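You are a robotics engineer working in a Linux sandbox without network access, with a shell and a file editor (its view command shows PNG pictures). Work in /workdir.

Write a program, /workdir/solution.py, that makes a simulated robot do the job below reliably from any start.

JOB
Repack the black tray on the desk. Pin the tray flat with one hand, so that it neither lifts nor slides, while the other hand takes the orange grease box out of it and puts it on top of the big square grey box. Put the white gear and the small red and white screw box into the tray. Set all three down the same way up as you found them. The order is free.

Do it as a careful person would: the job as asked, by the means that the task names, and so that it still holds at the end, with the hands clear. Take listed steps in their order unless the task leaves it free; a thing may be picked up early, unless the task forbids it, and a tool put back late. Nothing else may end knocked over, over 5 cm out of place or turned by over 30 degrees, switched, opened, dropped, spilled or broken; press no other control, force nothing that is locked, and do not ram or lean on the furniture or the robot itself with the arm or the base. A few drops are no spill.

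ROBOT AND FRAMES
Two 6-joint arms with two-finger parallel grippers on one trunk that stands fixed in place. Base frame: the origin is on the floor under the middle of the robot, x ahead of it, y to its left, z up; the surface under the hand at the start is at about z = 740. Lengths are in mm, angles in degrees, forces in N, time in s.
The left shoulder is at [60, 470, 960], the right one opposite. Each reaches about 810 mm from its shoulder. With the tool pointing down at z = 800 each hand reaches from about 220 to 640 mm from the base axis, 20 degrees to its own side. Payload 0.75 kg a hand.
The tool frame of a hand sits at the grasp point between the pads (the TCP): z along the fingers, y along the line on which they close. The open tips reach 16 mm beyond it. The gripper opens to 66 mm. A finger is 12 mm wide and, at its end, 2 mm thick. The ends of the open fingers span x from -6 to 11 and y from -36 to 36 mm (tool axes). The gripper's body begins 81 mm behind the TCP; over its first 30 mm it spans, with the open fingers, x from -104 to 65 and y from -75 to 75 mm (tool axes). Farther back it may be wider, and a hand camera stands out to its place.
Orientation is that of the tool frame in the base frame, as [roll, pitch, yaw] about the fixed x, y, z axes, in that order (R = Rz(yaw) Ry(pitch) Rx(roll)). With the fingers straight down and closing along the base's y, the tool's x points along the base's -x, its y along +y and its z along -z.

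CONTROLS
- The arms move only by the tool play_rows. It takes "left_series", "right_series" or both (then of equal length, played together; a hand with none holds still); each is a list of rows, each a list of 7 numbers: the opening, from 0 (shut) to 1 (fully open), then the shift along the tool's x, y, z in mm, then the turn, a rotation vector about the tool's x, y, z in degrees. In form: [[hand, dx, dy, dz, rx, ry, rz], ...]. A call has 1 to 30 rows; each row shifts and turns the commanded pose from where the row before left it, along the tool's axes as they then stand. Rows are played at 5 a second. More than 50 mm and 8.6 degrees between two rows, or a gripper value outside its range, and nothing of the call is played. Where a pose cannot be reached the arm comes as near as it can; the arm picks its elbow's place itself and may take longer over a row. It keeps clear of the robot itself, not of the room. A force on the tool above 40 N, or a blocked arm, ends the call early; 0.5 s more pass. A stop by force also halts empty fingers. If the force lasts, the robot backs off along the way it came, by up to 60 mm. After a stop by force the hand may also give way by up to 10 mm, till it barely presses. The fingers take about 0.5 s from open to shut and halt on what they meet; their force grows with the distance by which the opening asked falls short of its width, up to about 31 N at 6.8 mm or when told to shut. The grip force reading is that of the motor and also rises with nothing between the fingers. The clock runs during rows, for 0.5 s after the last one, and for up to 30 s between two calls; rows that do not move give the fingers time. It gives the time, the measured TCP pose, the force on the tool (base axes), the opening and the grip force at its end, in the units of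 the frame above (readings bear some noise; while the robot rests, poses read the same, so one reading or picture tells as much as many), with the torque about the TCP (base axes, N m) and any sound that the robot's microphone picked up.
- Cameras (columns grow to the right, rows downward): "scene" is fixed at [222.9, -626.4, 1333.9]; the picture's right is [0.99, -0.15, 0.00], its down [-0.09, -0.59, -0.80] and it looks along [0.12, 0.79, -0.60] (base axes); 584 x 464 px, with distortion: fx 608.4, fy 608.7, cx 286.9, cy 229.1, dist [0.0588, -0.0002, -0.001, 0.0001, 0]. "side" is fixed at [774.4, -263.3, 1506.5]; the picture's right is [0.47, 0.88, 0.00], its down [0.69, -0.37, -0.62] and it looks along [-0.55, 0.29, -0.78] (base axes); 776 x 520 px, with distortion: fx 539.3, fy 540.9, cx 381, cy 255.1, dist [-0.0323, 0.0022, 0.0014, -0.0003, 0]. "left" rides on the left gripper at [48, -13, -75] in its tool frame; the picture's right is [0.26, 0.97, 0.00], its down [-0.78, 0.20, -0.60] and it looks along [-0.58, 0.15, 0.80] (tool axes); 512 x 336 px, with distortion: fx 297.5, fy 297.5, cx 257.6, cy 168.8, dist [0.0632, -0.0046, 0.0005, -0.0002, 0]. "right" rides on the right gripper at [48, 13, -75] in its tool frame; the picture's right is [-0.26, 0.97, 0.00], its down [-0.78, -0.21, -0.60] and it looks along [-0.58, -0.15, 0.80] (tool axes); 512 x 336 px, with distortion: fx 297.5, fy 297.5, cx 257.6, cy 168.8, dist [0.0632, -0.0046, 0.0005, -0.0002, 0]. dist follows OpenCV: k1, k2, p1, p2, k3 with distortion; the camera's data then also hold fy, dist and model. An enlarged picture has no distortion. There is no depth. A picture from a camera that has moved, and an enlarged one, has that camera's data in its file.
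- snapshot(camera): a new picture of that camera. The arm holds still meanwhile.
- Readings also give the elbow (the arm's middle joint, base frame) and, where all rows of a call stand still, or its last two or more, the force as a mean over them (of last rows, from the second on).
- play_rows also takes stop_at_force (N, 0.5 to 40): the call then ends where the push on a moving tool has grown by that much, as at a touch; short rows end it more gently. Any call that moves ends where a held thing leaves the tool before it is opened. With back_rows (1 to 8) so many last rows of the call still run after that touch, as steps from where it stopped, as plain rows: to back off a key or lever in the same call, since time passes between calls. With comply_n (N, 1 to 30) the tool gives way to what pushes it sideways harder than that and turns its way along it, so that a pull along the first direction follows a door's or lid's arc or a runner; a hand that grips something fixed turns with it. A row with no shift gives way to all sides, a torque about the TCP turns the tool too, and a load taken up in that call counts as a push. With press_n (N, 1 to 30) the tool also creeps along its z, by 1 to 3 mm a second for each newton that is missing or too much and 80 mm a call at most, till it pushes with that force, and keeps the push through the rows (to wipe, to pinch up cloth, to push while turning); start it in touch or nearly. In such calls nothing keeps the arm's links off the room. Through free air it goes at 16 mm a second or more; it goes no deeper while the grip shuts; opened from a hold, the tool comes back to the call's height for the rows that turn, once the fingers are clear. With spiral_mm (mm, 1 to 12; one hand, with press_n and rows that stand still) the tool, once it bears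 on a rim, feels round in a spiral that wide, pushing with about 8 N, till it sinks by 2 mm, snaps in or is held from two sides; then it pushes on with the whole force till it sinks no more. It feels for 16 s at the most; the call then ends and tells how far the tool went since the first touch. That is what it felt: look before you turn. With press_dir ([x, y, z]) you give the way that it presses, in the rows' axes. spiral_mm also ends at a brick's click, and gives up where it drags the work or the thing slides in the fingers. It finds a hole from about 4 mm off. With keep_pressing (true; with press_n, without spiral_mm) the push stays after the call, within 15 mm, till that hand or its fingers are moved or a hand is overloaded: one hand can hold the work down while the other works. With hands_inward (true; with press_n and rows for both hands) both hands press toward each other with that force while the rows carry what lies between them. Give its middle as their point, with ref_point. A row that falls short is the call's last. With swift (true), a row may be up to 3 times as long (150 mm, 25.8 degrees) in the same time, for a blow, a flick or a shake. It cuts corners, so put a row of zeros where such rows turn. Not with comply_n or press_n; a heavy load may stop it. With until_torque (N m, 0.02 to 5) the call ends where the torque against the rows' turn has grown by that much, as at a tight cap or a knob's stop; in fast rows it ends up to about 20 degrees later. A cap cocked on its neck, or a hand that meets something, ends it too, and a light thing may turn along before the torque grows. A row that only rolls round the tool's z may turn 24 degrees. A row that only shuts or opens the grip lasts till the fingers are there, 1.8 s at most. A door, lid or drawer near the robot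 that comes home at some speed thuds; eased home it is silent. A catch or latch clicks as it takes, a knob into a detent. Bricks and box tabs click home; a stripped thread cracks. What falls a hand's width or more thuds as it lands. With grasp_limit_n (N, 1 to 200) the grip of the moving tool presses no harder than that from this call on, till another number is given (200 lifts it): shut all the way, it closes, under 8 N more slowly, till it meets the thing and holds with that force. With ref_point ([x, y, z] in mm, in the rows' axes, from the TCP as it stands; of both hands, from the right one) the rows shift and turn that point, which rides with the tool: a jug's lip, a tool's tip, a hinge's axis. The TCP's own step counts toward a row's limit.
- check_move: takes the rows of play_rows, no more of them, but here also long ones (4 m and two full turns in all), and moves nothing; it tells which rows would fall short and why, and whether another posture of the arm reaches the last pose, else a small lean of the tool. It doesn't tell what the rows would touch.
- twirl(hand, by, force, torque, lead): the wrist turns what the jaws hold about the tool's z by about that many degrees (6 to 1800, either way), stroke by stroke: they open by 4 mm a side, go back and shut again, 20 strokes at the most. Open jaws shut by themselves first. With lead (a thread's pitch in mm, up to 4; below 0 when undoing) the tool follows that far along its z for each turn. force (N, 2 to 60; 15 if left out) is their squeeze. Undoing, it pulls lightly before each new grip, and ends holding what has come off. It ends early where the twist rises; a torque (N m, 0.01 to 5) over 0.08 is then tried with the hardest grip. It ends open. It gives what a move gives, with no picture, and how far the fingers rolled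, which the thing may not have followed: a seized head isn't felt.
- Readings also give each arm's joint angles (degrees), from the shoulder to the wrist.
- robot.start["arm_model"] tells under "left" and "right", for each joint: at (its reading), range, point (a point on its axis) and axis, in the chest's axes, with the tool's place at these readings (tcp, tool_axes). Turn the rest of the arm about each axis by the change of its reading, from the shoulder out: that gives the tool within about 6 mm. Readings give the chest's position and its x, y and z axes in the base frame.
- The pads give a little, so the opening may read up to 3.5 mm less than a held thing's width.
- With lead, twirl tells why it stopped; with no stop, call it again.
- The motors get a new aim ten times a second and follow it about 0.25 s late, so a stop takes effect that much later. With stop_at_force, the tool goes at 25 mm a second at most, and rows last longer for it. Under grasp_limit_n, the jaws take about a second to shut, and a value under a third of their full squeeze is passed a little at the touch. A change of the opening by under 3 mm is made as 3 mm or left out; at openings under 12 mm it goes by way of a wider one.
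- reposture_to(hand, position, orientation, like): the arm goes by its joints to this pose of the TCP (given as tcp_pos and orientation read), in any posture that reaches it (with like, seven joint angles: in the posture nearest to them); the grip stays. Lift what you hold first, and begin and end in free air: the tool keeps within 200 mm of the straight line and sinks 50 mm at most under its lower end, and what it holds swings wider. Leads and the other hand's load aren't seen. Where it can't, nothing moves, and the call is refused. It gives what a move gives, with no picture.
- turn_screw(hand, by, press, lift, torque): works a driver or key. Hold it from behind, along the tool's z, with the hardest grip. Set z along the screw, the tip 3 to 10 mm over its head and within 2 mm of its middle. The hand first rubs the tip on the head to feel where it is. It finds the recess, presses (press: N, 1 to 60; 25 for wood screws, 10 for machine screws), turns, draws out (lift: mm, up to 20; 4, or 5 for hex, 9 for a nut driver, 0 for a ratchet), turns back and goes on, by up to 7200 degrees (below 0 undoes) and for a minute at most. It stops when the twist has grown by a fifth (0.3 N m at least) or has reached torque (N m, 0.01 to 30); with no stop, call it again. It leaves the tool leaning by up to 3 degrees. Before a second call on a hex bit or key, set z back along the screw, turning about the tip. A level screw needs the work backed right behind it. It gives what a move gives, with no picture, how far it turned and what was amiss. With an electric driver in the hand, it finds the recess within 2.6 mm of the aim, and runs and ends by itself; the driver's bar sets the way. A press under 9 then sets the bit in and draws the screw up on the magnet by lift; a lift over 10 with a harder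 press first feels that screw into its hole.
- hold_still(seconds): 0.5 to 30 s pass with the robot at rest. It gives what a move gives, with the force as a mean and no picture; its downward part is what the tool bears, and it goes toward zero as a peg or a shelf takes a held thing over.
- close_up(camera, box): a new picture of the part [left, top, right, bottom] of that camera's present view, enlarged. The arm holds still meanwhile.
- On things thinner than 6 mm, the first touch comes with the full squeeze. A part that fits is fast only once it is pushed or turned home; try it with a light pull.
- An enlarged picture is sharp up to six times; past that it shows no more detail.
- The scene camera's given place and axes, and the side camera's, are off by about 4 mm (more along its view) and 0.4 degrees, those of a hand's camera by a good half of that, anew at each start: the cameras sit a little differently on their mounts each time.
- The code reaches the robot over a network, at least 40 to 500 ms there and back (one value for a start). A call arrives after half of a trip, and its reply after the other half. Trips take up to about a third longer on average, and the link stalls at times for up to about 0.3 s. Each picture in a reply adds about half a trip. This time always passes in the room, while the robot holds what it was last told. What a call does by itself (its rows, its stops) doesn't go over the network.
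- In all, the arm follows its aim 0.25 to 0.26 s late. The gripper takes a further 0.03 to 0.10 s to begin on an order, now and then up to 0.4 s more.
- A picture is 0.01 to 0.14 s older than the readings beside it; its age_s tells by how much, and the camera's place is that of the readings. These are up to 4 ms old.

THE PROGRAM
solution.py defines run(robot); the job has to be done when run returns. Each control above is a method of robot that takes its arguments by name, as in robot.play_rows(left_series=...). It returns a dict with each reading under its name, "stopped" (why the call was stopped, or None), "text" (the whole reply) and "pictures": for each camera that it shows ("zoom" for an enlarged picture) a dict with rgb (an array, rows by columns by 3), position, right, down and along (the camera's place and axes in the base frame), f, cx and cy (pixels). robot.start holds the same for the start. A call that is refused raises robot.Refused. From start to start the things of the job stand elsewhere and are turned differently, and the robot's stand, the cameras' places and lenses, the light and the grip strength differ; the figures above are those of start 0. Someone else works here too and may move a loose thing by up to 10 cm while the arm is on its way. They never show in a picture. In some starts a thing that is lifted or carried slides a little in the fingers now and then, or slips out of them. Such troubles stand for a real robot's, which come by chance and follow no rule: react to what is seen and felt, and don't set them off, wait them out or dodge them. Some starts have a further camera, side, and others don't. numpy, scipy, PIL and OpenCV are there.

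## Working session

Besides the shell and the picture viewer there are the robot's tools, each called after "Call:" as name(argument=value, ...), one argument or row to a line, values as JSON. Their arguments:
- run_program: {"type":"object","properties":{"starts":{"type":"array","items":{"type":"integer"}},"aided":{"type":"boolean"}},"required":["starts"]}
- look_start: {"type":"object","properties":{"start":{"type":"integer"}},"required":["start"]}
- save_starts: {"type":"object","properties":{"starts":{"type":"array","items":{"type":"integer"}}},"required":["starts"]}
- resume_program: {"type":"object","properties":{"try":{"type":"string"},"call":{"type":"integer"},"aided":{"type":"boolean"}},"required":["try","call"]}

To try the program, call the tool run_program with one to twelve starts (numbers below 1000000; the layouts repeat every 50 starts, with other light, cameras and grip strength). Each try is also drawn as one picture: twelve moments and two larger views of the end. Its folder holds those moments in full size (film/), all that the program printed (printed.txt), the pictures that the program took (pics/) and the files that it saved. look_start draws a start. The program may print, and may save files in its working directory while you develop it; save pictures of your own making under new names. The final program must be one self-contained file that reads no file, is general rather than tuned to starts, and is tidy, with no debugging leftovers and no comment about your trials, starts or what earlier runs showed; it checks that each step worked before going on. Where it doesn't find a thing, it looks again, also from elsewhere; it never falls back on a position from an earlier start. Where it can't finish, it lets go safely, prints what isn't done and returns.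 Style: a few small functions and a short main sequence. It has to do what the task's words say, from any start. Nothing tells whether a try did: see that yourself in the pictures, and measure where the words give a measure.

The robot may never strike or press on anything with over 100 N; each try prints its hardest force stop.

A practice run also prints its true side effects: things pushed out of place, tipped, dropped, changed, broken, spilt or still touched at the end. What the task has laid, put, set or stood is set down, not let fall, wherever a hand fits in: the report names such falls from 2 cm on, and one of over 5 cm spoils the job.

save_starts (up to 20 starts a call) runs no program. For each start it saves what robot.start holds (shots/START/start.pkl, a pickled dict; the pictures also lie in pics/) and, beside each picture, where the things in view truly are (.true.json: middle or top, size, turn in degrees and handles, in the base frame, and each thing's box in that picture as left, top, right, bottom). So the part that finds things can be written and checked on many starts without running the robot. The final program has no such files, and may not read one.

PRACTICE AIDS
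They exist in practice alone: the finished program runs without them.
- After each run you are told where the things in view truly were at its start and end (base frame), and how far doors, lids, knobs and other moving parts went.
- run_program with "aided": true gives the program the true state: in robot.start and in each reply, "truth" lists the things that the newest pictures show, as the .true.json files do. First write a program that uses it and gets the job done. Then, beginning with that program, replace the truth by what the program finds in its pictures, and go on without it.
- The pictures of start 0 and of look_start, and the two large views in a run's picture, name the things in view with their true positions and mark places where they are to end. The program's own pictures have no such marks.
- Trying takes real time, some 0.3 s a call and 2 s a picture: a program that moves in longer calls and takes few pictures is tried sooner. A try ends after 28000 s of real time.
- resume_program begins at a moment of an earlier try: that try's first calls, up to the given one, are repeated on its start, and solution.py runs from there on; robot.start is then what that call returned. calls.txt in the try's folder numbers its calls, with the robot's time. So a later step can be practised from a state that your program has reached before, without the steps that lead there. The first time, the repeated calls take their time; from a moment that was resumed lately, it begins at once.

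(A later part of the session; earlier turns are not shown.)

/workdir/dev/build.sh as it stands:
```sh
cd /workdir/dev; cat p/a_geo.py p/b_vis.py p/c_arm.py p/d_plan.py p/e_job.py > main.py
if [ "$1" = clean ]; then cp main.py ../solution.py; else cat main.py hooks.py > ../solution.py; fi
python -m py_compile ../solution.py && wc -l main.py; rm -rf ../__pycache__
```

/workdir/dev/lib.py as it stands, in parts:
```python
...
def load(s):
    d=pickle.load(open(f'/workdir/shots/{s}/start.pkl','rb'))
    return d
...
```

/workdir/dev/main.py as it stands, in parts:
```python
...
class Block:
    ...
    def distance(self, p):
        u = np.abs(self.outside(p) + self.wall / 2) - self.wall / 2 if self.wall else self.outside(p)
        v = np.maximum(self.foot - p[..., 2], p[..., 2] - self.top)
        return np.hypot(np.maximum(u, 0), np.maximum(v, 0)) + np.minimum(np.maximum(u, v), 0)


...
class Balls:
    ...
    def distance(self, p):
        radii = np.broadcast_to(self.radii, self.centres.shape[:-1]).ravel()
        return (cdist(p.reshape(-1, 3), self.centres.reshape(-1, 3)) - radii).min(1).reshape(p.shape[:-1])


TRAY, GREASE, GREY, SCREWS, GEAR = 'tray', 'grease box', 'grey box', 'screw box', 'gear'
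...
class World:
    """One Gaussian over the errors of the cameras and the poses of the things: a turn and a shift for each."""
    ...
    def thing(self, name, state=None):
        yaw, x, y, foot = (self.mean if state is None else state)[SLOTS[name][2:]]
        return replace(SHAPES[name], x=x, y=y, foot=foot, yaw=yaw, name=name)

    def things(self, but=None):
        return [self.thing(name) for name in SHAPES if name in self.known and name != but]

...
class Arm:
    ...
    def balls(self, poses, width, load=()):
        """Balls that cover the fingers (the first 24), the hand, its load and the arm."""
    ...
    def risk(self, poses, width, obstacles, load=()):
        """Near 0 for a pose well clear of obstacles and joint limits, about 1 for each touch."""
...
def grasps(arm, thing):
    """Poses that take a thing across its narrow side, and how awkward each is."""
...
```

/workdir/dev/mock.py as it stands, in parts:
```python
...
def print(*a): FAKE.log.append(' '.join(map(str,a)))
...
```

```bash
cd /workdir/dev; cat p/e_job.py; cat hooks.py
```

```text
# ---------------------------------------------------------------- the job

PARKED = {'left': np.array([240., 300, 1020, -50, 0, 0]), 'right': np.array([240., -290, 1020, 50, 0, 0])}
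TARGETS = {GREASE: GREY, SCREWS: TRAY, GEAR: TRAY}


class Cell:
    """The robot with its two arms, and what it knows of the desk."""

    def __init__(self, robot):
        self.robot, self.world, self.room = robot, World(), []
        self.left, self.right = self.arms = [Arm(robot, self.world, name) for name in PARKED]

    def other(self, arm):
        return self.left if arm is self.right else self.right

    def obstacles(self, but=None, arm=None):
        """The furniture, the things but one, and whichever arm is not this one."""
        others = [self.other(arm).shape().grown(ELBOW_ROOM)] if arm else []
        return self.room + self.world.things(but) + others

    def travel(self, arm, goal, held=None):
        corners, risk = route(arm, arm.pose(), goal, self.obstacles(held, arm), arm.width, arm.load)
        if risk >= BLOCKED:
            raise Setback(f'no clear way for the {arm.name} hand')
        arm.move(corners, 16 if held else 25)

    def park(self, arm):
        if effort(arm.pose(), PARKED[arm.name]) > 60:
            self.travel(arm, PARKED[arm.name])

    def view(self, camera):
        picture = self.robot.snapshot(camera=camera)['pictures'][camera]
        hands = {arm.name: arm.forward(arm.q)[0] for arm in self.arms}
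        return View(self.world, camera, picture, hands.get(camera, picture['position']), [arm.shape() for arm in self.arms])


def survey(cell, names):
    """Search the whole desk with the fixed cameras, then with those of the hands."""
    missing = list(names)
    cell.world.known -= set(names)
    cameras = [name for name in ('scene', 'side') if name in cell.robot.start['pictures']]
    for camera in cameras:
        view = cell.view(camera)
        missing = [name for name in missing if not recognise(view, replace(SHAPES[name], x=420, y=60, name=name), 330)]
        if not missing:
            return
    raise Setback('cannot find the ' + ' or the '.join(missing))


def find_tray(cell):
    """The tray is dark and often hidden from the fixed cameras, so look round the grease box from near by."""
    for aside in (0, 50, -50):
        grease = cell.world.thing(GREASE)
        cell.left.move(np.array([grease.x - 215, grease.y + aside, 930, 0, 0, 8]))
        view = cell.view('left')
        if recognise(view, grease, 130):
            grease = cell.world.thing(GREASE)
            if recognise(view, replace(SHAPES[TRAY], x=grease.x, y=grease.y, name=TRAY), 80):
                cell.room = furniture(cell.world.thing(TRAY))
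                return
    raise Setback('cannot find the tray')


def inspect(cell, arm, name):
    """Look at a thing from near by with this hand's camera."""
    thing = cell.world.thing(name)
    cell.park(cell.other(arm))
    cell.travel(arm, vantage(arm, thing, 200 + thing.size[0] / 2, cell.obstacles(arm=arm)))
    if not recognise(cell.view(arm.name), thing, 130):
        raise Setback(f'the {name} is not where it was')


def follow(pose, before, after):
    """The pose that lies to a thing as this one did before the thing's place changed."""
    turn = after.yaw - before.yaw
    return np.r_[after.place((pose[:3] - before.place(np.zeros(3))) @ rot('Z', before.yaw)), pose[3] + turn, pose[4:]]


def take(cell, arm, thing, grasp):
    """Take the thing, correcting the grasp by what the hand's camera sees on the way down."""
    width, opening, height = GRIPS[thing.name]
    arm.grip(opening)
    cell.travel(arm, grasp + LIFT * UP)
    now = thing
    for above in (thing.size[2] - height + 14, None):
        if not recognise(cell.view(arm.name), now, 0) and not recognise(cell.view(arm.name), now, 30):
            raise Setback(f'the {thing.name} is not under the hand')
        now = cell.world.thing(thing.name)
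        aim = follow(grasp, thing, now)
        arm.settle(aim + (above or thing.size[2] - height + 7) * UP, 1.2)
    arm.move(aim, 6)
    if arm.pose()[2] > aim[2] + 3:
        arm.move(aim, 6)
    if arm.pose()[2] > aim[2] + 6:
        raise Setback(f'the fingers do not get down beside the {thing.name}')
    arm.grip(0)
    if abs(arm.width - width + 2) > 7:
        raise Setback(f'the fingers missed the {thing.name}')
    arm.load = (now.place(now.corners()) - aim[:3]) @ tool_axes(aim)
    arm.move(aim + LIFT * UP, 10)
    return now, aim


def set_down(cell, arm, thing, pose, target):
    """Carry the thing over, lower it until it stands, and let go."""
    width = GRIPS[thing.name][0]
    cell.travel(arm, pose + clearance(target) * UP, thing.name)
    arm.move(pose + clearance(target) * UP, 12)
    arm.move(pose + 12 * UP, 8)
    if arm.width < width - 10:
        raise Setback(f'the {thing.name} slipped out')
    arm.touch_down(pose, 14)
    arm.move(arm.pose())
    arm.grip(width + LET_GO)
    arm.load = np.zeros((0, 3))
    arm.move(arm.pose() + (LIFT + 5) * UP, 12)


def transfer(cell, option, thing, target):
    """Carry out a plan, and see where the thing has come to stand."""
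    arm = option.arm
    thing, grasp = take(cell, arm, thing, option.grasp)
    target = cell.world.thing(target.name) if target.name else target
    risk, pose = landing(arm, grasp, thing, target, cell.obstacles(thing.name, arm), option.landing[3])
    set_down(cell, arm, thing, pose, target)
    turn = pose[3] - grasp[3]
    x, y, _ = pose[:3] + rot('Z', turn) @ (thing.place(np.zeros(3)) - grasp[:3])
    cell.world.put(replace(thing, x=x, y=y, foot=seat(target), yaw=thing.yaw + turn), 8)
    recognise(cell.view(arm.name), cell.world.thing(thing.name), 40)


def unpack(cell):
    """Pin the tray with the right hand while the left moves the grease box onto the grey box."""
    inspect(cell, cell.left, GREY)
    inspect(cell, cell.right, GREASE)
    grease, grey, tray = (cell.world.thing(name) for name in (GREASE, GREY, TRAY))
    option = plan_pinned(cell.left, cell.right, grease, grey, tray, cell.obstacles(GREASE))
    if not option.arm:
        raise Setback('no room for both hands at the tray')
    cell.travel(cell.right, option.pin + 20 * UP)
    cell.right.grip(0)
    cell.right.settle(option.pin + 8 * UP, 3)
    cell.right.press_down(10)
    transfer(cell, option, grease, grey)
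    cell.right.move(cell.right.pose() + 40 * UP, 10)
    cell.right.grip(OPEN)
    cell.park(cell.right)


def pack(cell, name):
    """Put a thing into the tray; the right hand first brings it nearer if that is much easier."""
    thing, tray = cell.world.thing(name), cell.world.thing(TRAY)
    option = plan(cell.arms, thing, tray, cell.obstacles(name))
    for target in [RELAY, tray] if option.risk > 2.8 else [tray]:
        arm = cell.right if target is RELAY else plan(cell.arms, thing, tray, cell.obstacles(name)).arm or cell.left
        inspect(cell, arm, name)
        thing = cell.world.thing(name)
        option = plan([arm], thing, target, cell.obstacles(name))
        if not option.arm:
            raise Setback(f'no way to move the {name}')
        transfer(cell, option, thing, target)
        thing = cell.world.thing(name)


def run(robot):
    cell = Cell(robot)
    survey(cell, [GREY, SCREWS, GREASE, GEAR])
    for arm in cell.arms:
        pose = arm.pose()
        arm.move([np.r_[min(pose[0], 260), pose[1], max(pose[2], 1000), pose[3:]], PARKED[arm.name]])
    find_tray(cell)
    unpack(cell)
    pack(cell, SCREWS)
    pack(cell, GEAR)
    for arm in cell.arms:
        cell.park(arm)


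# ---- dev hooks
import pickle, traceback
np.set_printoptions(suppress=True, linewidth=200, precision=1)
TN = {TRAY: 'tool tray', GREASE: 'grease box', GREY: 'hotend box', SCREWS: 'screw box', GEAR: 'printed gear'}
DEV = {'truth': {}, 'n': 0, 'views': [], 't': 0, 'calls': 0}
def F(v, d=0): return '[' + ' '.join(f'{a:.{d}f}' for a in np.ravel(v)) + ']'
LOGF = open('log.txt', 'w')
def L(*a): print(f"{DEV['calls']:3d} {DEV['t']:5.0f}", *a, file=LOGF, flush=True)
class Spy:
    def __init__(s, robot): s._r = robot; s._see(robot.start)
    def _see(s, r):
        DEV['t'] = r.get('time_s', DEV['t']); DEV['reply'] = r
        for t in r.get('truth') or []:
            if 'centre' in t: DEV['truth'][t['name']] = t
    def __getattr__(s, k):
        f = getattr(s._r, k)
        if k in ('play_rows', 'snapshot', 'hold_still', 'check_move', 'close_up'):
            def g(**a):
                r = f(**a); DEV['calls'] += 1; s._see(r)
                if r.get('stopped'): L('STOPPED', r['stopped'], r['text'][:300])
                if 'press_n' in a: L('press', r['text'][:700])
                return r
            return g
        return f
_recognise = recognise
def recognise(view, thing, reach):
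    recognise.dbg = []; fit.dbg = None; before = deepcopy(view.world)
    ok = _recognise(view, thing, reach); w = view.world; t = DEV['truth'].get(TN[thing.name]); e = ''
    if ok:
        n = w.thing(thing.name)
        e = 'at ' + F([n.x, n.y, n.foot, n.yaw]) + ' cam ' + F(w.mean[SLOTS[view.camera]], 1)
        if t: e += ' err ' + F([n.x - t['centre'][0], n.y - t['centre'][1], n.foot - t['foot_top_z'][0], wrap(n.yaw - t['yaw'], SYMMETRY[thing.name])], 1)
    DEV['n'] += 1
    L(f"see#{DEV['n']}", view.camera, thing.name, reach, 'OK' if ok else 'NO', ' '.join('(%.2f %d %.2f %.0f %.2f)' % d for d in recognise.dbg), e)
    im = view.picture['rgb'][:, :, ::-1].copy()
    if fit.dbg:
        for a, b, s_, h_ in zip(*fit.dbg):
            if s_: cv2.line(im, tuple((a * 16).astype(int)), tuple((b * 16).astype(int)), (0, 255, 0) if h_ > .4 else (0, 0, 255), 1, cv2.LINE_AA, 4)
    cv2.putText(im, f"{DEV['n']} {view.camera} {thing.name} {ok}", (5, 20), 0, .6, (255, 255, 0), 2)
    cv2.imwrite(f"see{DEV['n']:02d}.jpg", im)
    DEV['views'].append(dict(camera=view.camera, picture={k: v for k, v in view.picture.items()}, pivot=view.pivot, hiding=(view.hiding.centres, view.hiding.radii), world=(before.mean, before.cov, before.known),
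                             thing=dict(thing.__dict__), reach=reach, ok=ok, truth=dict(DEV['truth']), q={a.name: a.q for a in DEV['cell'].arms}, width={a.name: a.width for a in DEV['cell'].arms}))
    return ok
_move = Arm.move
def move(s, corners, step=25, pressing=False):
    goal = np.reshape(corners, (-1, 6))[-1]
    _move(s, corners, step, pressing); r = DEV['reply']
    L('  move', s.name[0], F(goal), 'off', F(s.pose() - goal, 1), 'F', F(r[s.name + '_ft_force']), 'w %.1f' % s.width, 'P' * pressing)
Arm.move = move
def traced(cls, name, show):
    f = getattr(cls, name) if cls else globals()[name]
    def g(*a, **k):
        r = f(*a, **k); L(name, show(r, *a)); return r
    setattr(cls, name, g) if cls else globals().__setitem__(name, g)
traced(Arm, 'grip', lambda r, s, o: f"{s.name[0]} {o} -> {s.width} force {DEV['reply'][s.name + '_grip_force']} at {F(s.pose(), 1)}")
traced(Arm, 'press_down', lambda r, s, o: f"{F(s.pose(), 1)} F {F(DEV['reply'][s.name + '_ft_force'])}")
traced(None, 'plan_pinned', lambda r, *a: f"{r.risk:.1f} pin {F(r.pin)} grasp {F(r.grasp)} land {F(r.landing)}" if r.arm else 'NONE')
traced(None, 'transfer', lambda r, c, o, t, *a: f"{t.name} risk {o.risk:.1f} done")
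_Cell = Cell.__init__
def init(s, robot): _Cell(s, robot); DEV['cell'] = s
Cell.__init__ = init
_run = run
def run(robot):
    try: _run(Spy(robot))
    except Exception:
        L(traceback.format_exc()); print(traceback.format_exc()[-600:])
    pickle.dump(DEV['views'], open('views.pkl', 'wb'))
```

```bash
cd /workdir/dev; sh build.sh; cat mock.py; cat sheet.py lib.py
```

```text
837 main.py
"""Kinematic stand-in for the robot: dead bands, crude contacts, truth instead of pictures."""
import sys,time,traceback,os
exec(open('/workdir/dev/main.py').read())
import lib
from multiprocessing import Pool
cv2.setNumThreads(1)
TN={TRAY:'tool tray',GREASE:'grease box',GREY:'hotend box',SCREWS:'screw box',GEAR:'printed gear'}
def f(p,d=0): return ' '.join(f'{v:.{d}f}' for v in np.ravel(p))
class Fake:
    class Refused(Exception): pass
    def __init__(s,n,shift=None):
        s.start=lib.load(n); tr=lib.truth(n); s.t=0; s.calls=0; s.pics=0; s.log=[]; s.w=World(); s.worst={}
        s.T={m:replace(SHAPES[m],x=tr[k]['centre'][0],y=tr[k]['centre'][1],yaw=tr[k]['yaw'],name=m) for m,k in TN.items()}
        o=lib.off(n); s.room=furniture(Block((1,1,1),525+o[0],113+o[1]))
        s.A={h:Arm(s,s.w,h) for h in('left','right')}; s.cmd={h:a.forward(a.q)[:2] for h,a in s.A.items()}; s.held={}; s.floor={}
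    def reply(s):
        r={'stopped':None,'text':'','time_s':s.t}
        for h,a in s.A.items():
            p,R,_=a.forward(a.q); r[h+'_tcp_pos']=p; r[h+'_orientation']=Rotation.from_matrix(R).as_euler('xyz',degrees=True); r[h+'_gripper_width']=a.width; r[h+'_grip_force']=0; r[h+'_ft_force']=[0,0,0]
        return r
    def support(s,t):
        z=740
        for o in s.T.values():
            if o is not t and o.outside(np.array([t.x,t.y,0]))<0: z=max(z,seat(o)) if o.foot<t.foot+10 and o.name!=t.name else z
        return max(z,743)
    def play_rows(s,left_series=None,right_series=None,press_n=None,**k):
        h='left' if left_series else 'right'; a=s.A[h]; rows=np.array(left_series or right_series); s.calls+=1; s.t+=len(rows)/5+.7
        assert len(rows)<=30 and np.linalg.norm(rows[:,1:4],axis=1).max()<=50 and np.linalg.norm(rows[:,4:],axis=1).max()<=8.6 and 0<=rows[0,0]<=1
        for r in rows:
            p,R=s.cmd[h]; p=p+R@r[1:4]; R=R@Rotation.from_rotvec(r[4:],degrees=True).as_matrix()
            if press_n: p=p-[0,0,min(max(a.pose()[2]-784,0),6)]
            s.cmd[h]=p,R; qc=a.inverse(p,R); a.q=np.clip(a.q,qc-DEAD_BAND,qc+DEAD_BAND); w=r[0]*66; P=a.pose()
            if h in s.held:
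                n,t0,P0=s.held[h]; d=P[3]-P0[3]; c=P[:3]+rot('Z',d)@(t0.place(np.zeros(3))-P0[:3]); t=s.T[n]=replace(t0,x=c[0],y=c[1],foot=c[2],yaw=t0.yaw+d)
                z=s.support(t)
                if t.foot<z: P[2]+=z-t.foot; a.q=a.joints(P); t.foot=z
                if w>a.width: s.log.append(f'{h[0]}:{n[:5]} fall {t.foot-z:.0f}'); t.foot=z; del s.held[h]
            if h not in s.held:
                tip=P[:3]+10*tool_axes(P)[:,2]; near=[n for n in GRIPS if s.T[n].distance(tip)<0 and w<GRIPS[n][0]]
                a.width=w
                if near: s.held[h]=(near[0],replace(s.T[near[0]]),P); a.width=GRIPS[near[0]][0]-2
            B=a.shape(); o=s.A['left' if h=='right' else 'right'].shape()
            for name,ob in [('arm',o)]+[(f'room{i}',b) for i,b in enumerate(s.room) if i>0]:
                s.worst[name]=min(s.worst.get(name,99),(ob.distance(B.centres)-B.radii).min())
        return s.reply()
    def snapshot(s,camera):
        s.pics+=1; pic=dict(s.start['pictures'][camera])
        if camera in s.A:
            a=s.A[camera]; p,R,_=a.forward(a.q); p0=np.array(s.start[camera+'_tcp_pos']); M=R@Rotation.from_euler('xyz',s.start[camera+'_orientation'],degrees=True).as_matrix().T
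            pic['position']=p+M@(pic['position']-p0)
            for k in('right','down','along'): pic[k]=M@pic[k]
        return {**s.reply(),'pictures':{camera:pic}}
def recognise(view,thing,reach):
    t=FAKE.T[thing.name]; pts=t.place(edges(t).mean(1)); top=pts[:len(pts)//2]
    seen=view.shows(top,[o for o in FAKE.T.values() if o is not t]).mean()
    ok=np.hypot(t.x-thing.x,t.y-thing.y)<max(reach*1.3,10) and seen>(.6 if reach>60 else .4) and abs(t.foot-thing.foot)<10
    if view.camera in('scene','side') and FAKE.calls==0: ok=True
    if ok: view.world.put(replace(t,yaw=thing.yaw+wrap(t.yaw-thing.yaw,SYMMETRY[t.name])),1)
    else: FAKE.log.append(f'NO {view.camera} {thing.name} {seen:.2f}')
    return ok
_transfer=transfer
def transfer(cell,option,*a,**k):
    FAKE.log.append(f'| {option.arm.name[0]} {option.risk:.1f} [{f(option.grasp[3:])}]>{option.landing[3]:.0f}'+(f' pin[{f(option.pin[:2]-[FAKE.T[TRAY].x,FAKE.T[TRAY].y])} {f(option.pin[3:])}]' if getattr(option,'pin',None) is not None else ''))
    return _transfer(cell,option,*a,**k)
def print(*a): FAKE.log.append(' '.join(map(str,a)))
def one(n):
    global FAKE
    FAKE=Fake(n); t0=time.time()
    try: run(FAKE)
    except Setback as e: FAKE.log.append('!!! '+str(e))
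    except Exception: FAKE.log.append(traceback.format_exc())
    T=FAKE.T; ok=all(T[TARGETS[m]].outside(T[m].place(T[m].corners()*.8)).max()<0 for m in TARGETS)
    return f"{n:2d} {'ok ' if ok else 'BAD'} "+' '.join(l for l in FAKE.log if not l.endswith('fall 0'))+f" | {FAKE.t:.0f}s {FAKE.calls}c {FAKE.pics}p cpu{time.time()-t0:.0f} "+' '.join(f'{k}:{v:.0f}' for k,v in FAKE.worst.items() if v<10)
if __name__=='__main__':
    for m in Pool(2).imap(one,[int(a) for a in sys.argv[1:]] or range(50)): sys.stdout.write(m+'\n')
import sys,cv2,glob,numpy as np
d=glob.glob(f'/workdir/runs/{sys.argv[1]}*')[0]; fs=[f'{d}/see{int(n):02d}.jpg' for n in sys.argv[2:]] or sorted(glob.glob(d+'/see*.jpg'))
ims=[cv2.resize(cv2.imread(f),(512,336),interpolation=cv2.INTER_AREA) for f in fs]; c=3 if len(ims)>4 else 2; ims+=[ims[0]*0]*(-len(ims)%c)
cv2.imwrite('/workdir/dev/v.png',np.vstack([np.hstack(ims[i:i+c]) for i in range(0,len(ims),c)]))
import pickle, json, glob, os, numpy as np
def load(s):
    d=pickle.load(open(f'/workdir/shots/{s}/start.pkl','rb'))
    return d
def truth(s):
    T={}
    for f in sorted(glob.glob(f'/workdir/shots/{s}/pics/*.true.json')):
        for t in json.load(open(f))['things']:
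            n=t['name']
            if 'top' in t: n+='_top'
            T.setdefault(n,t)
    return T
import cv2
def proj(c,P):
    P=np.asarray(P,float)-c['position']
    z=P@c['along']; x=P@c['right']/z; y=P@c['down']/z
    d=c.get('dist')
    if d is not None:
        r=x*x+y*y; k=1+d[0]*r+d[1]*r*r
        x,y=x*k+2*d[2]*x*y+d[3]*(r+2*x*x), y*k+d[2]*(r+2*y*y)+2*d[3]*x*y
    return np.stack([c['cx']+c['f']*x,c['cy']+c.get('fy',c['f'])*y],-1)
def off(s):
    return np.array(truth(s)['printer door']['centre'])-[475,410,1046]
def line(im,c,a,b,col,k=1):
    P=np.linspace(a,b,12)
    if ((P-c['position'])@c['along']).min()<20: return
    u=(proj(c,P)+0.5)*k-0.5
    if np.abs(u).max()>5000: return
    cv2.polylines(im,[(u*16).astype(np.int32)],False,col,1,cv2.LINE_AA,4)
def box(im,c,lo,hi,col,k=1,R=np.eye(3),t=0):
    import itertools
    V=[np.array(v) for v in itertools.product(*zip(lo,hi))]
    for i in range(8):
        for j in range(i):
            if bin(i^j).count('1')==1: line(im,c,R@V[i]+t,R@V[j]+t,col,k)
def ray(c,u):
    K=np.array([[c['f'],0,c['cx']],[0,c.get('fy',c['f']),c['cy']],[0,0,1]])
    x,y=cv2.undistortPoints(np.array([[u]],float),K,np.array(c.get('dist',np.zeros(5)),float))[0,0]
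    d=c['along']+x*c['right']+y*c['down']; return d/np.linalg.norm(d)
def tri(obs,room=True):
    A=np.zeros((3,3));b=np.zeros(3);L=[]
    for s,cn,u in obs:
        c=load(s)['pictures'][cn]; d=ray(c,u); p=c['position']-(off(s) if room else 0)
        M=np.eye(3)-np.outer(d,d); A+=M;b+=M@p;L.append((M,p))
    X=np.linalg.solve(A,b); return X.round(),[round(float(np.linalg.norm(M@(X-p)))) for M,p in L]
```

Call:
run_program(
  starts=[2],
  aided=true,
)

```text
start 2: the program ran to its end; ended at 57 s after 23 calls; force stops 0; side effects: tool tray is still touched; picture: runs/010_start2/film.png
truly, at the start (base frame, mm): tool tray middle [490.0, 117.0, 756.0], turned -90.0 degrees; grease box middle [480.0, 55.0, 761.0], turned -90.0 degrees; hotend box middle [322.0, 211.0, 760.0], turned 12.0 degrees; printed gear middle [364.0, -84.0, 753.0], turned -90.0 degrees; tool tray top [490.0, 117.0, 744.0], turned -90.0 degrees; screw box middle [276.0, -57.0, 755.0], turned -114.0 degrees; printer door middle [425.0, 410.0, 1046.0], turned to 0.0 degrees (shut 0.0, open 115.0); bodkin middle [450.0, -14.0, 747.0], turned 5.0 degrees; printer stop button middle [423.0, 405.0, 821.0], slid to -0.0 (shut 0.0, open 3.0); ruler middle [530.0, -55.0, 745.0], turned -86.0 degrees; printer start button middle [423.0, 445.0, 821.0], slid to -0.0 (shut 0.0, open 3.0); decanter middle [685.0, 76.0, 999.0], turned -75.0 degrees; build plate middle [594.0, 425.0, 916.0], turned -90.0 degrees; desk vise crank middle [610.0, -324.0, 933.0], turned to 0.0 degrees (shut 0.0, open 360.0); printer heated bed middle [627.0, 425.0, 908.0], slid to -0.0 (shut 0.0, open 252.0); whisky stand middle [685.0, 76.0, 822.0], turned -90.0 degrees
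truly, at the end (base frame, mm): tool tray middle [498.0, 128.0, 756.0], turned -91.0 degrees; grease box middle [487.0, 66.0, 761.0], turned -91.0 degrees; hotend box middle [322.0, 211.0, 760.0], turned 12.0 degrees; printed gear middle [364.0, -84.0, 753.0], turned -90.0 degrees; tool tray top [498.0, 128.0, 744.0], turned -91.0 degrees; screw box middle [276.0, -57.0, 755.0], turned -114.0 degrees; bodkin middle [450.0, -14.0, 747.0], turned 5.0 degrees; ruler middle [530.0, -55.0, 745.0], turned -86.0 degrees; whisky glass middle [649.0, 46.0, 799.0], turned -90.0 degrees; whisky stand middle [685.0, 76.0, 822.0], turned -90.0 degrees; whisky glass middle [713.0, 106.0, 798.0], turned -90.0 degrees; decanter middle [685.0, 76.0, 999.0], turned -75.0 degrees; salt lamp button middle [722.0, -125.0, 749.0], slid to -0.0 (shut 0.0, open 3.0); salt lamp middle [765.0, -126.0, 834.0], turned -90.0 degrees; decanter stopper middle [685.0, 78.0, 1104.0], turned -75.0 degrees; printer cord middle [851.0, 204.0, 686.0]
truly, parts that move: printer door turns from 0 (shut) to 115 (open) degrees: 0 at the start, 0 to 0 on the way, 0 at the end; printer stop button slides from 0 (shut) to 3 (open) mm: -0 at the start, -0 to -0 on the way, -0 at the end; printer start button slides from 0 (shut) to 3 (open) mm: -0 at the start, -0 to -0 on the way, -0 at the end; desk vise crank turns from 0 (shut) to 360 (open) degrees: 0 at the start, 0 to 0 on the way, 0 at the end; printer heated bed slides from 0 (shut) to 252 (open) mm: -0 at the start, -0 to -0 on the way, -0 at the end; salt lamp button slides from 0 (shut) to 3 (open) mm: -0 at the start, -0 to -0 on the way, -0 at the end
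e 833, in run
    unpack(cell)
    ~~~~~~^^^^^^
  File "solution.py", line 805, in unpack
    transfer(cell, option, grease, grey)
    ~~~~~~~~^^^^^^^^^^^^^^^^^^^^^^^^^^^^
  File "solution.py", line 892, in g
    r = f(*a, **k); L(name, show(r, *a)); return r
  File "solution.py", line 783, in transfer
    thing, grasp = take(cell, arm, thing, option.grasp)
                   ~~~~^^^^^^^^^^^^^^^^^^^^^^^^^^^^^^^^
  File "solution.py", line 756, in take
    raise Setback(f'the fingers do not get down beside the {thing.name}')
<run_path>.Setback: the fingers do not get down beside the grease box
```

```bash
cd /workdir/runs/010_start2; cat log.txt | cut -c1-900; python ../../dev/sheet.py 010
```

```text
  1     0 see#1 scene grey box 330 OK (0.50 1 0.94 0 0.09) at [318 212 740 12] cam [0.0 0.1 -0.0 -0.0 -0.0 0.2] err [-4.4 0.9 -0.0 -0.4]
  1     0 see#2 scene screw box 330 OK (0.88 1 1.00 0 0.11) at [271 -54 743 246] cam [0.1 0.1 -0.0 -0.0 -0.1 0.2] err [-5.4 2.6 0.0 -0.1]
  1     0 see#3 scene grease box 330 OK (0.88 1 1.00 0 0.09) at [472 58 744 270] cam [0.1 0.2 -0.0 0.0 -0.1 -0.1] err [-8.0 3.4 0.1 0.1]
  1     0 see#4 scene gear 330 OK (0.91 1 0.87 0 0.10) at [356 -78 743 4] cam [0.2 0.2 -0.0 0.1 -0.1 -0.2] err [-8.0 5.8 0.1 3.9]
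  2     6   move l [240 300 1020 -50 0 0] off [-2.3 -0.8 2.1 -0.1 0.0 0.5] F [9 -10 4] w 66.1 
  3    10   move r [240 -290 1020 50 0 0] off [-0.5 1.4 0.5 -0.1 0.3 0.7] F [9 11 3] w 66.1 
  4    13   move l [256 60 930 0 0 8] off [1.2 1.3 -8.2 0.3 1.3 0.0] F [-7 17 -2] w 66.1 
  5    13 see#5 left grease box 130 OK (0.66 0 1.00 5 0.10) at [477 59 744 270] cam [-2.0 4.3 2.6 -7.3 1.5 -3.2] err [-2.5 4.4 0.0 -0.0]
  5    13 see#6 left tray 80 OK (0.65 1 0.75 5 0.13) at [492 123 740 90] cam [-3.5 3.1 2.4 -9.1 3.9 -8.3] err [1.6 6.2 -0.2 -0.0]
  6    16   move l [273 212 939 -20 -0 -10] off [1.4 1.5 1.5 -0.3 -0.8 0.3] F [10 -13 -0] w 66.1 
  7    16 see#7 left grey box 130 OK (0.70 0 0.99 18 0.08) at [323 214 740 12] cam [-5.3 3.3 2.8 -9.6 -1.3 3.7] err [0.9 2.8 -0.4 -0.2]
  8    18   move l [240 300 1020 -50 0 0] off [-0.5 0.8 1.5 0.1 -0.0 0.7] F [10 -11 3] w 66.1 
  9    23   move r [422 -14 869 60 0 20] off [-1.9 -4.7 -9.7 0.1 0.0 -1.2] F [-14 -17 1] w 66.1 
 10    23 see#8 right grease box 130 OK (0.87 0 1.00 1 0.07) at [480 58 744 271] cam [1.6 1.7 -1.4 0.5 0.6 3.3] err [-0.5 3.4 0.2 0.8]
 10    23 plan_pinned 2.8 pin [411 100 788 -53 49 12] grasp [486 55 779 1 0 14] land [326 207 814 -33 0 14]
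 11    38   move r [411 100 808 -53 49 12] off [5.2 0.8 9.1 0.6 0.6 0.9] F [-9 -24 11] w 65.5 
 12    40 grip r 0 -> 0.0 force 25.8 at [414.2 100.0 808.2 -53.1 49.1 12.5]
 13    41   move r [411 100 796 -53 49 12] off [-0.7 0.5 -1.3 0.0 -0.4 0.1] F [1 4 4] w 0.0 
 14    42 press time_s: 42.2
left_tcp_pos: [247.6, 304.5, 1017.4]
left_orientation: [174.1, -1.6, 127.4]
left_ft_force: [2.7, -3.7, -1.2]
left_mean force: [3.41, -3.75, -0.52]
left_torque: [-0.09, -0.07, 0.04]
left_gripper_width: 66.1
left_grip_force: 0.0
left_joint angles: [46.2, -19.5, 0.0, 118.4, -6.1, 82.1, -5.6]
left_elbow: [30.1, 502.0, 1263.1]
right_tcp_pos: [409.9, 100.4, 787.0]
right_orientation: [129.7, 9.8, 119.1]
right_ft_force: [-9.3, -18.2, 11.7]
right_mean force: [-1.67, -2.48, 7.37]
right_still pressing with: 10
right_torque: [-0.15, 0.07, -0.28]
right_gripper_width: 0.0
right_grip_force: 25.7
right_joint angles: [68.3, 60.4, 0.0, 58.1, -62.2, 40.1, 167.0]
right_elbow: [167.0, -200.1, 1055.9
 14    42 press_down [410.4 101.0 790.3 -53.5 49.0 11.6] F [-9 -18 12]
 15    44 grip l 54 -> 53.9 force 0.2 at [237.6 303.1 1021.3 -49.9 -0.0 0.4]
 16    49   move l [486 55 824 1 0 14] off [-0.8 -0.5 -10.8 0.2 1.1 -1.0] F [-20 22 1] w 53.9 
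 17    49 see#9 left grease box 0 OK (0.00 0 1.00 2 0.12) at [480 59 744 271] cam [-5.6 3.4 3.7 -11.7 -3.0 -0.4] err [-6.3 -7.4 0.3 1.8]
 18    51   move l [486 55 809 1 0 14] off [-0.4 -0.1 -3.6 -0.1 0.0 -0.6] F [24 -28 -4] w 53.9 
 19    52   move l [486 55 809 1 0 14] off [-0.4 -0.3 -0.5 0.1 0.1 0.0] F [20 -22 -5] w 53.9 
 20    52 see#10 left grease box 0 OK (0.00 0 1.00 0 0.12) at [480 59 744 271] cam [-5.4 3.5 3.9 -12.1 -3.3 0.3] err [-6.3 -7.3 0.3 1.8]
 21    53   move l [486 55 802 1 0 14] off [0.1 1.0 0.3 0.1 -0.1 0.3] F [3 -4 4] w 53.9 
 22    55   move l [486 55 779 1 0 14] off [3.7 -3.2 11.9 -0.1 -0.7 0.6] F [-19 22 11] w 53.5 
 23    57   move l [486 55 779 1 0 14] off [4.1 -4.0 11.8 0.0 -1.0 1.4] F [13 -13 18] w 53.2 
 23    57 Traceback (most recent call last):
  File "solution.py", line 903, in run
    try: _run(Spy(robot))
         ~~~~^^^^^^^^^^^^
  File "solution.py", line 833, in run
    unpack(cell)
    ~~~~~~^^^^^^
  File "solution.py", line 805, in unpack
    transfer(cell, option, grease, grey)
    ~~~~~~~~^^^^^^^^^^^^^^^^^^^^^^^^^^^^
  File "solution.py", line 892, in g
    r = f(*a, **k); L(name, show(r, *a)); return r
  File "solution.py", line 783, in transfer
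    thing, grasp = take(cell, arm, thing, option.grasp)
                   ~~~~^^^^^^^^^^^^^^^^^^^^^^^^^^^^^^^^
  File "solution.py", line 756, in take
    raise Setback(f'the fingers do not get down beside the {thing.name}')
<run_path>.Setback: the fingers do not get down beside the grease box
```

View /workdir/runs/010_start2/film.png

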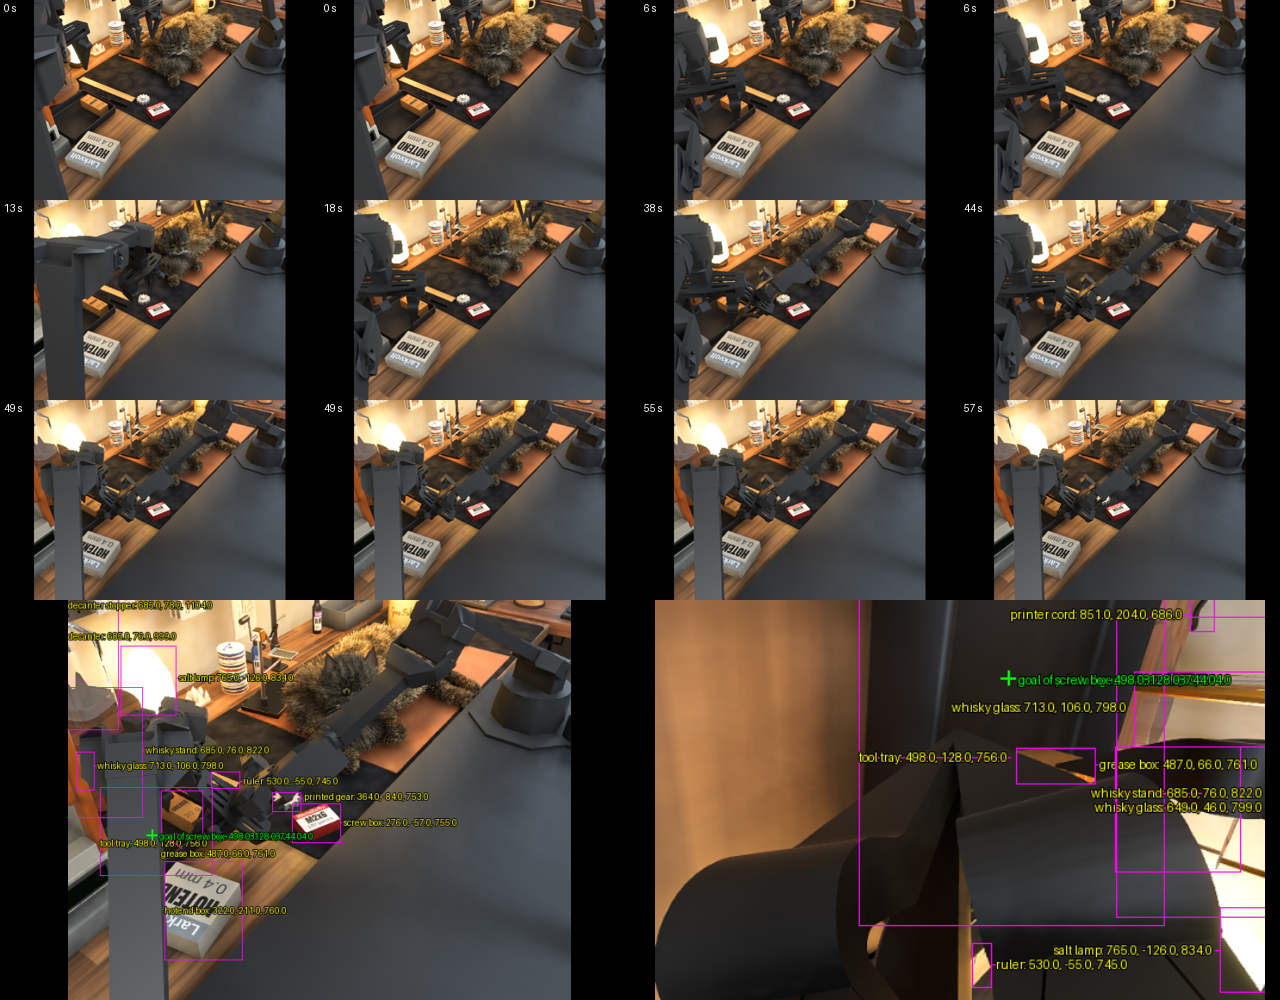

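View /workdir/dev/v.png

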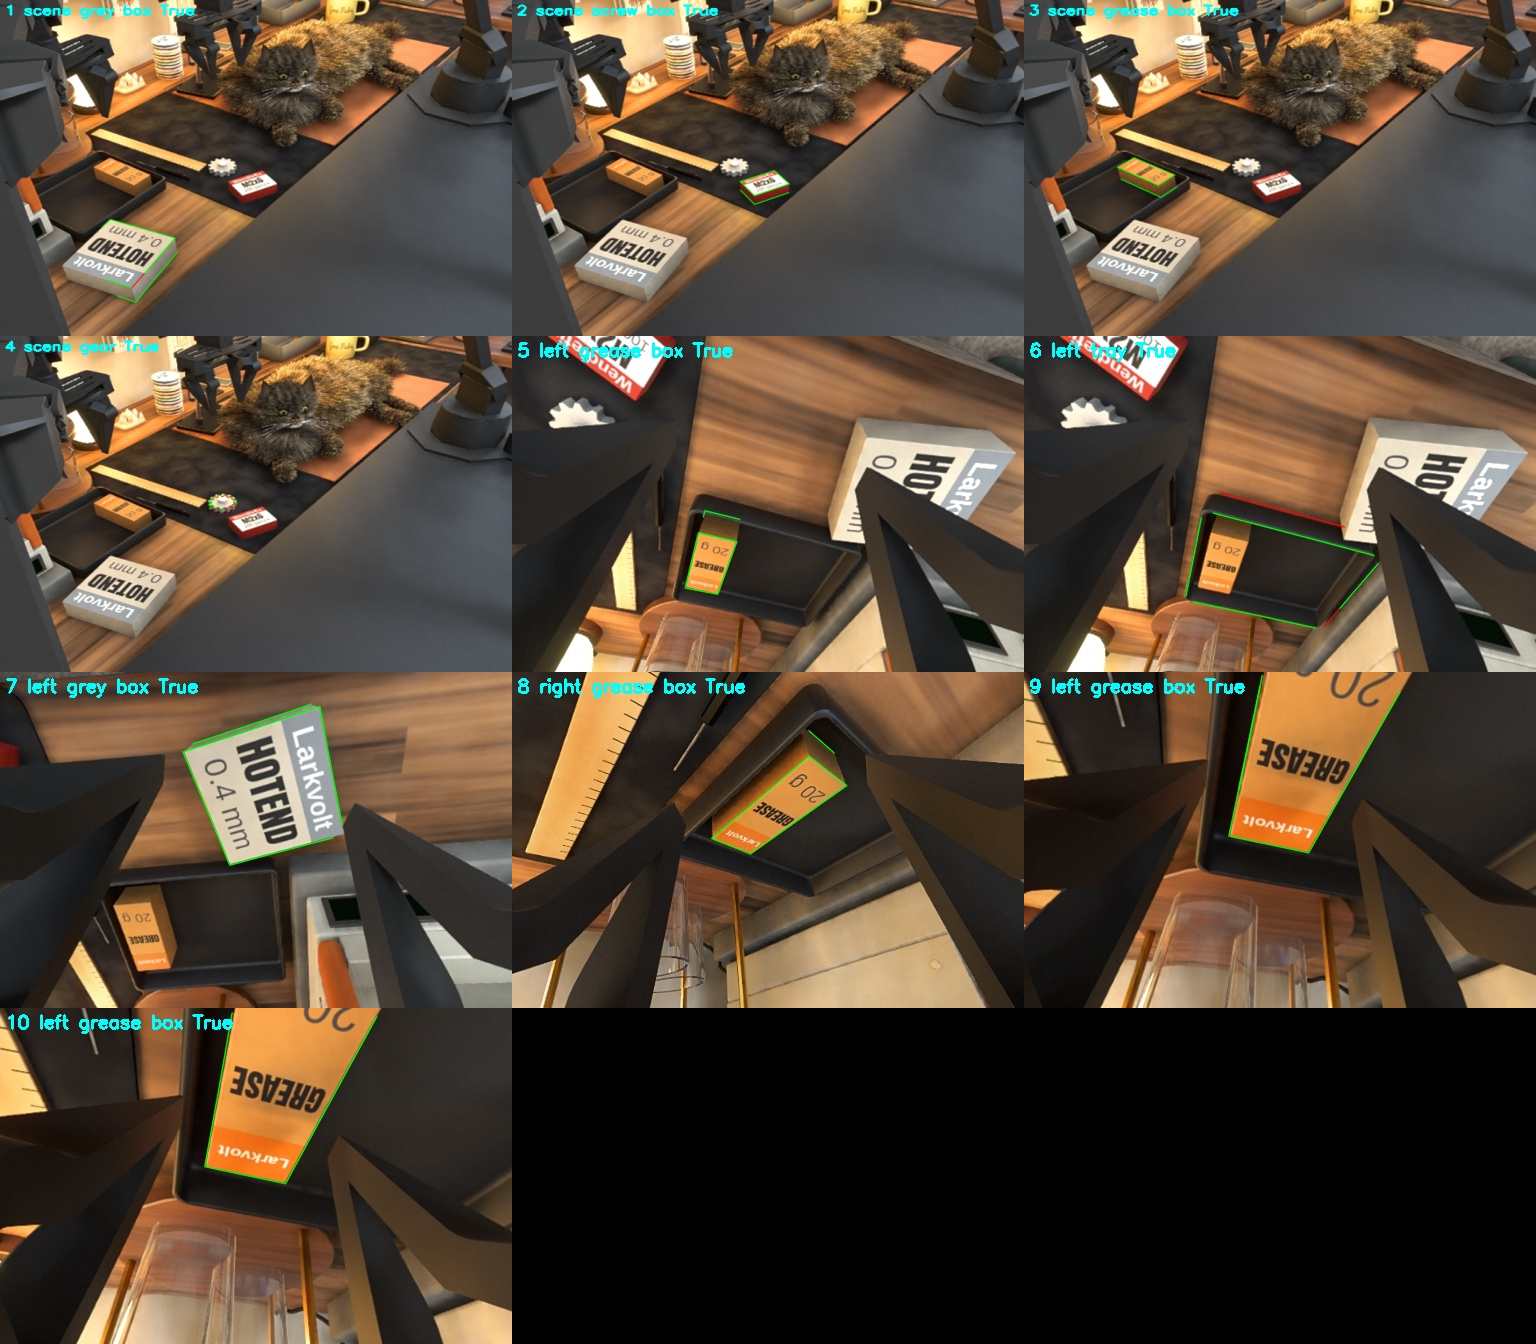

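```bash
cd /workdir/dev; cat > t_dbg.py <<'E'
exec(open('main.py').read())
import pickle,lib
np.set_printoptions(suppress=True,precision=1,linewidth=200)
V=pickle.load(open('../runs/010_start2/views.pkl','rb'))
for k in (5,6,7,8,9):
    w=World(); w.mean,w.cov,w.known=V[k]['world']
    print(k,[(t.name,round(t.x,1),round(t.y,1),round(t.yaw,1)) for t in w.things() if t.name in(TRAY,GREASE)])
w=World(); w.mean,w.cov,w.known=V[8]['world']
class R: start=lib.load(2)
a=Arm(R,w,'left'); g=w.thing(GREASE); t=w.thing(TRAY)
P,r=grasps(a,g); sel=(np.abs(P[:,3])<5)&(P[:,4]==0)&(P[:,5]==14)
for p,x in zip(P[sel],r[sel]):
    b=a.balls(p,54); print(p,round(x,2),a.risk(p[None],54,[t]).round(2),(t.distance(b.centres)-b.radii)[:24].reshape(6,4).min(1))
E
python t_dbg.py
```

```text
5 [('grease box', np.float64(477.5), np.float64(59.4), np.float64(270.0))]
6 [('tray', np.float64(491.6), np.float64(123.2), np.float64(90.0)), ('grease box', np.float64(478.6), np.float64(57.8), np.float64(270.1))]
7 [('tray', np.float64(490.6), np.float64(124.0), np.float64(91.2)), ('grease box', np.float64(479.7), np.float64(58.6), np.float64(270.8))]
8 [('tray', np.float64(490.4), np.float64(123.8), np.float64(91.2)), ('grease box', np.float64(479.5), np.float64(58.4), np.float64(270.8))]
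9 [('tray', np.float64(490.5), np.float64(124.1), np.float64(91.2)), ('grease box', np.float64(479.7), np.float64(58.6), np.float64(270.8))]
[455.7  54.5 779.1   0.8   0.   14. ] 0.24 [1.1] [-1.9 -1.1  8.1 19.1 32.5 45.9]
[455.6  58.  779.1   0.8   0.   14. ] 0.17 [1.1] [-2.3 -1.8  7.5 18.5 31.9 45.3]
[455.6  61.5 779.1   0.8   0.   14. ] 0.24 [1.] [ 1.2 -1.4  7.5 18.4 31.6 44.9]
[465.7  54.7 779.1   0.8   0.   14. ] 0.18 [1.1] [-1.9 -1.1  8.1 19.1 32.5 45.9]
[465.6  58.2 779.1   0.8   0.   14. ] 0.11 [1.1] [-2.4 -1.8  7.5 18.5 31.9 45.3]
[465.6  61.7 779.1   0.8   0.   14. ] 0.18 [1.] [ 1.1 -1.4  7.5 18.4 31.6 44.9]
[475.7  54.8 779.1   0.8   0.   14. ] 0.11 [1.1] [-1.8 -1.   8.1 19.1 32.5 46. ]
[475.6  58.3 779.1   0.8   0.   14. ] 0.04 [1.2] [-2.5 -1.8  7.5 18.5 31.9 45.3]
[475.6  61.8 779.1   0.8   0.   14. ] 0.11 [1.] [ 1.  -1.4  7.5 18.4 31.6 44.9]
[485.7  55.  779.1   0.8   0.   14. ] 0.18 [1.1] [-1.7 -1.   8.1 19.1 32.6 46. ]
[485.6  58.5 779.1   0.8   0.   14. ] 0.11 [1.2] [-2.5 -1.8  7.5 18.5 31.9 45.3]
[485.6  62.  779.1   0.8   0.   14. ] 0.18 [1.1] [ 1.  -1.5  7.5 18.4 31.6 44.9]
[495.7  55.1 779.1   0.8   0.   14. ] 0.24 [1.1] [-1.7 -0.9  8.1 19.2 32.6 46. ]
[495.6  58.6 779.1   0.8   0.   14. ] 0.17 [1.2] [-2.6 -1.8  7.5 18.5 31.9 45.4]
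[495.6  62.1 779.1   0.8   0.   14. ] 0.24 [1.1] [ 0.9 -1.5  7.5 18.4 31.6 44.9]
```

```bash
cd /workdir/dev; cat > t_dbg.py <<'E'
import pickle,cv2,numpy as np
V=pickle.load(open('../runs/010_start2/views.pkl','rb'))
def g(k,x0,y0,x1,y1,s): 
    im=V[k]['picture']['rgb'][y0:y1,x0:x1,::-1]; im=(255*(im/255.)**.6).astype(np.uint8)
    return cv2.resize(im,(720,480),interpolation=cv2.INTER_CUBIC)
cv2.imwrite('v.png',np.vstack([np.hstack([g(5,150,145,390,305,3),g(7,160,0,400,160,3)]),np.hstack([g(9,130,50,370,210,3),g(6,90,176,330,336,3)])]))
E
python t_dbg.py
```

```text
(no output)
```

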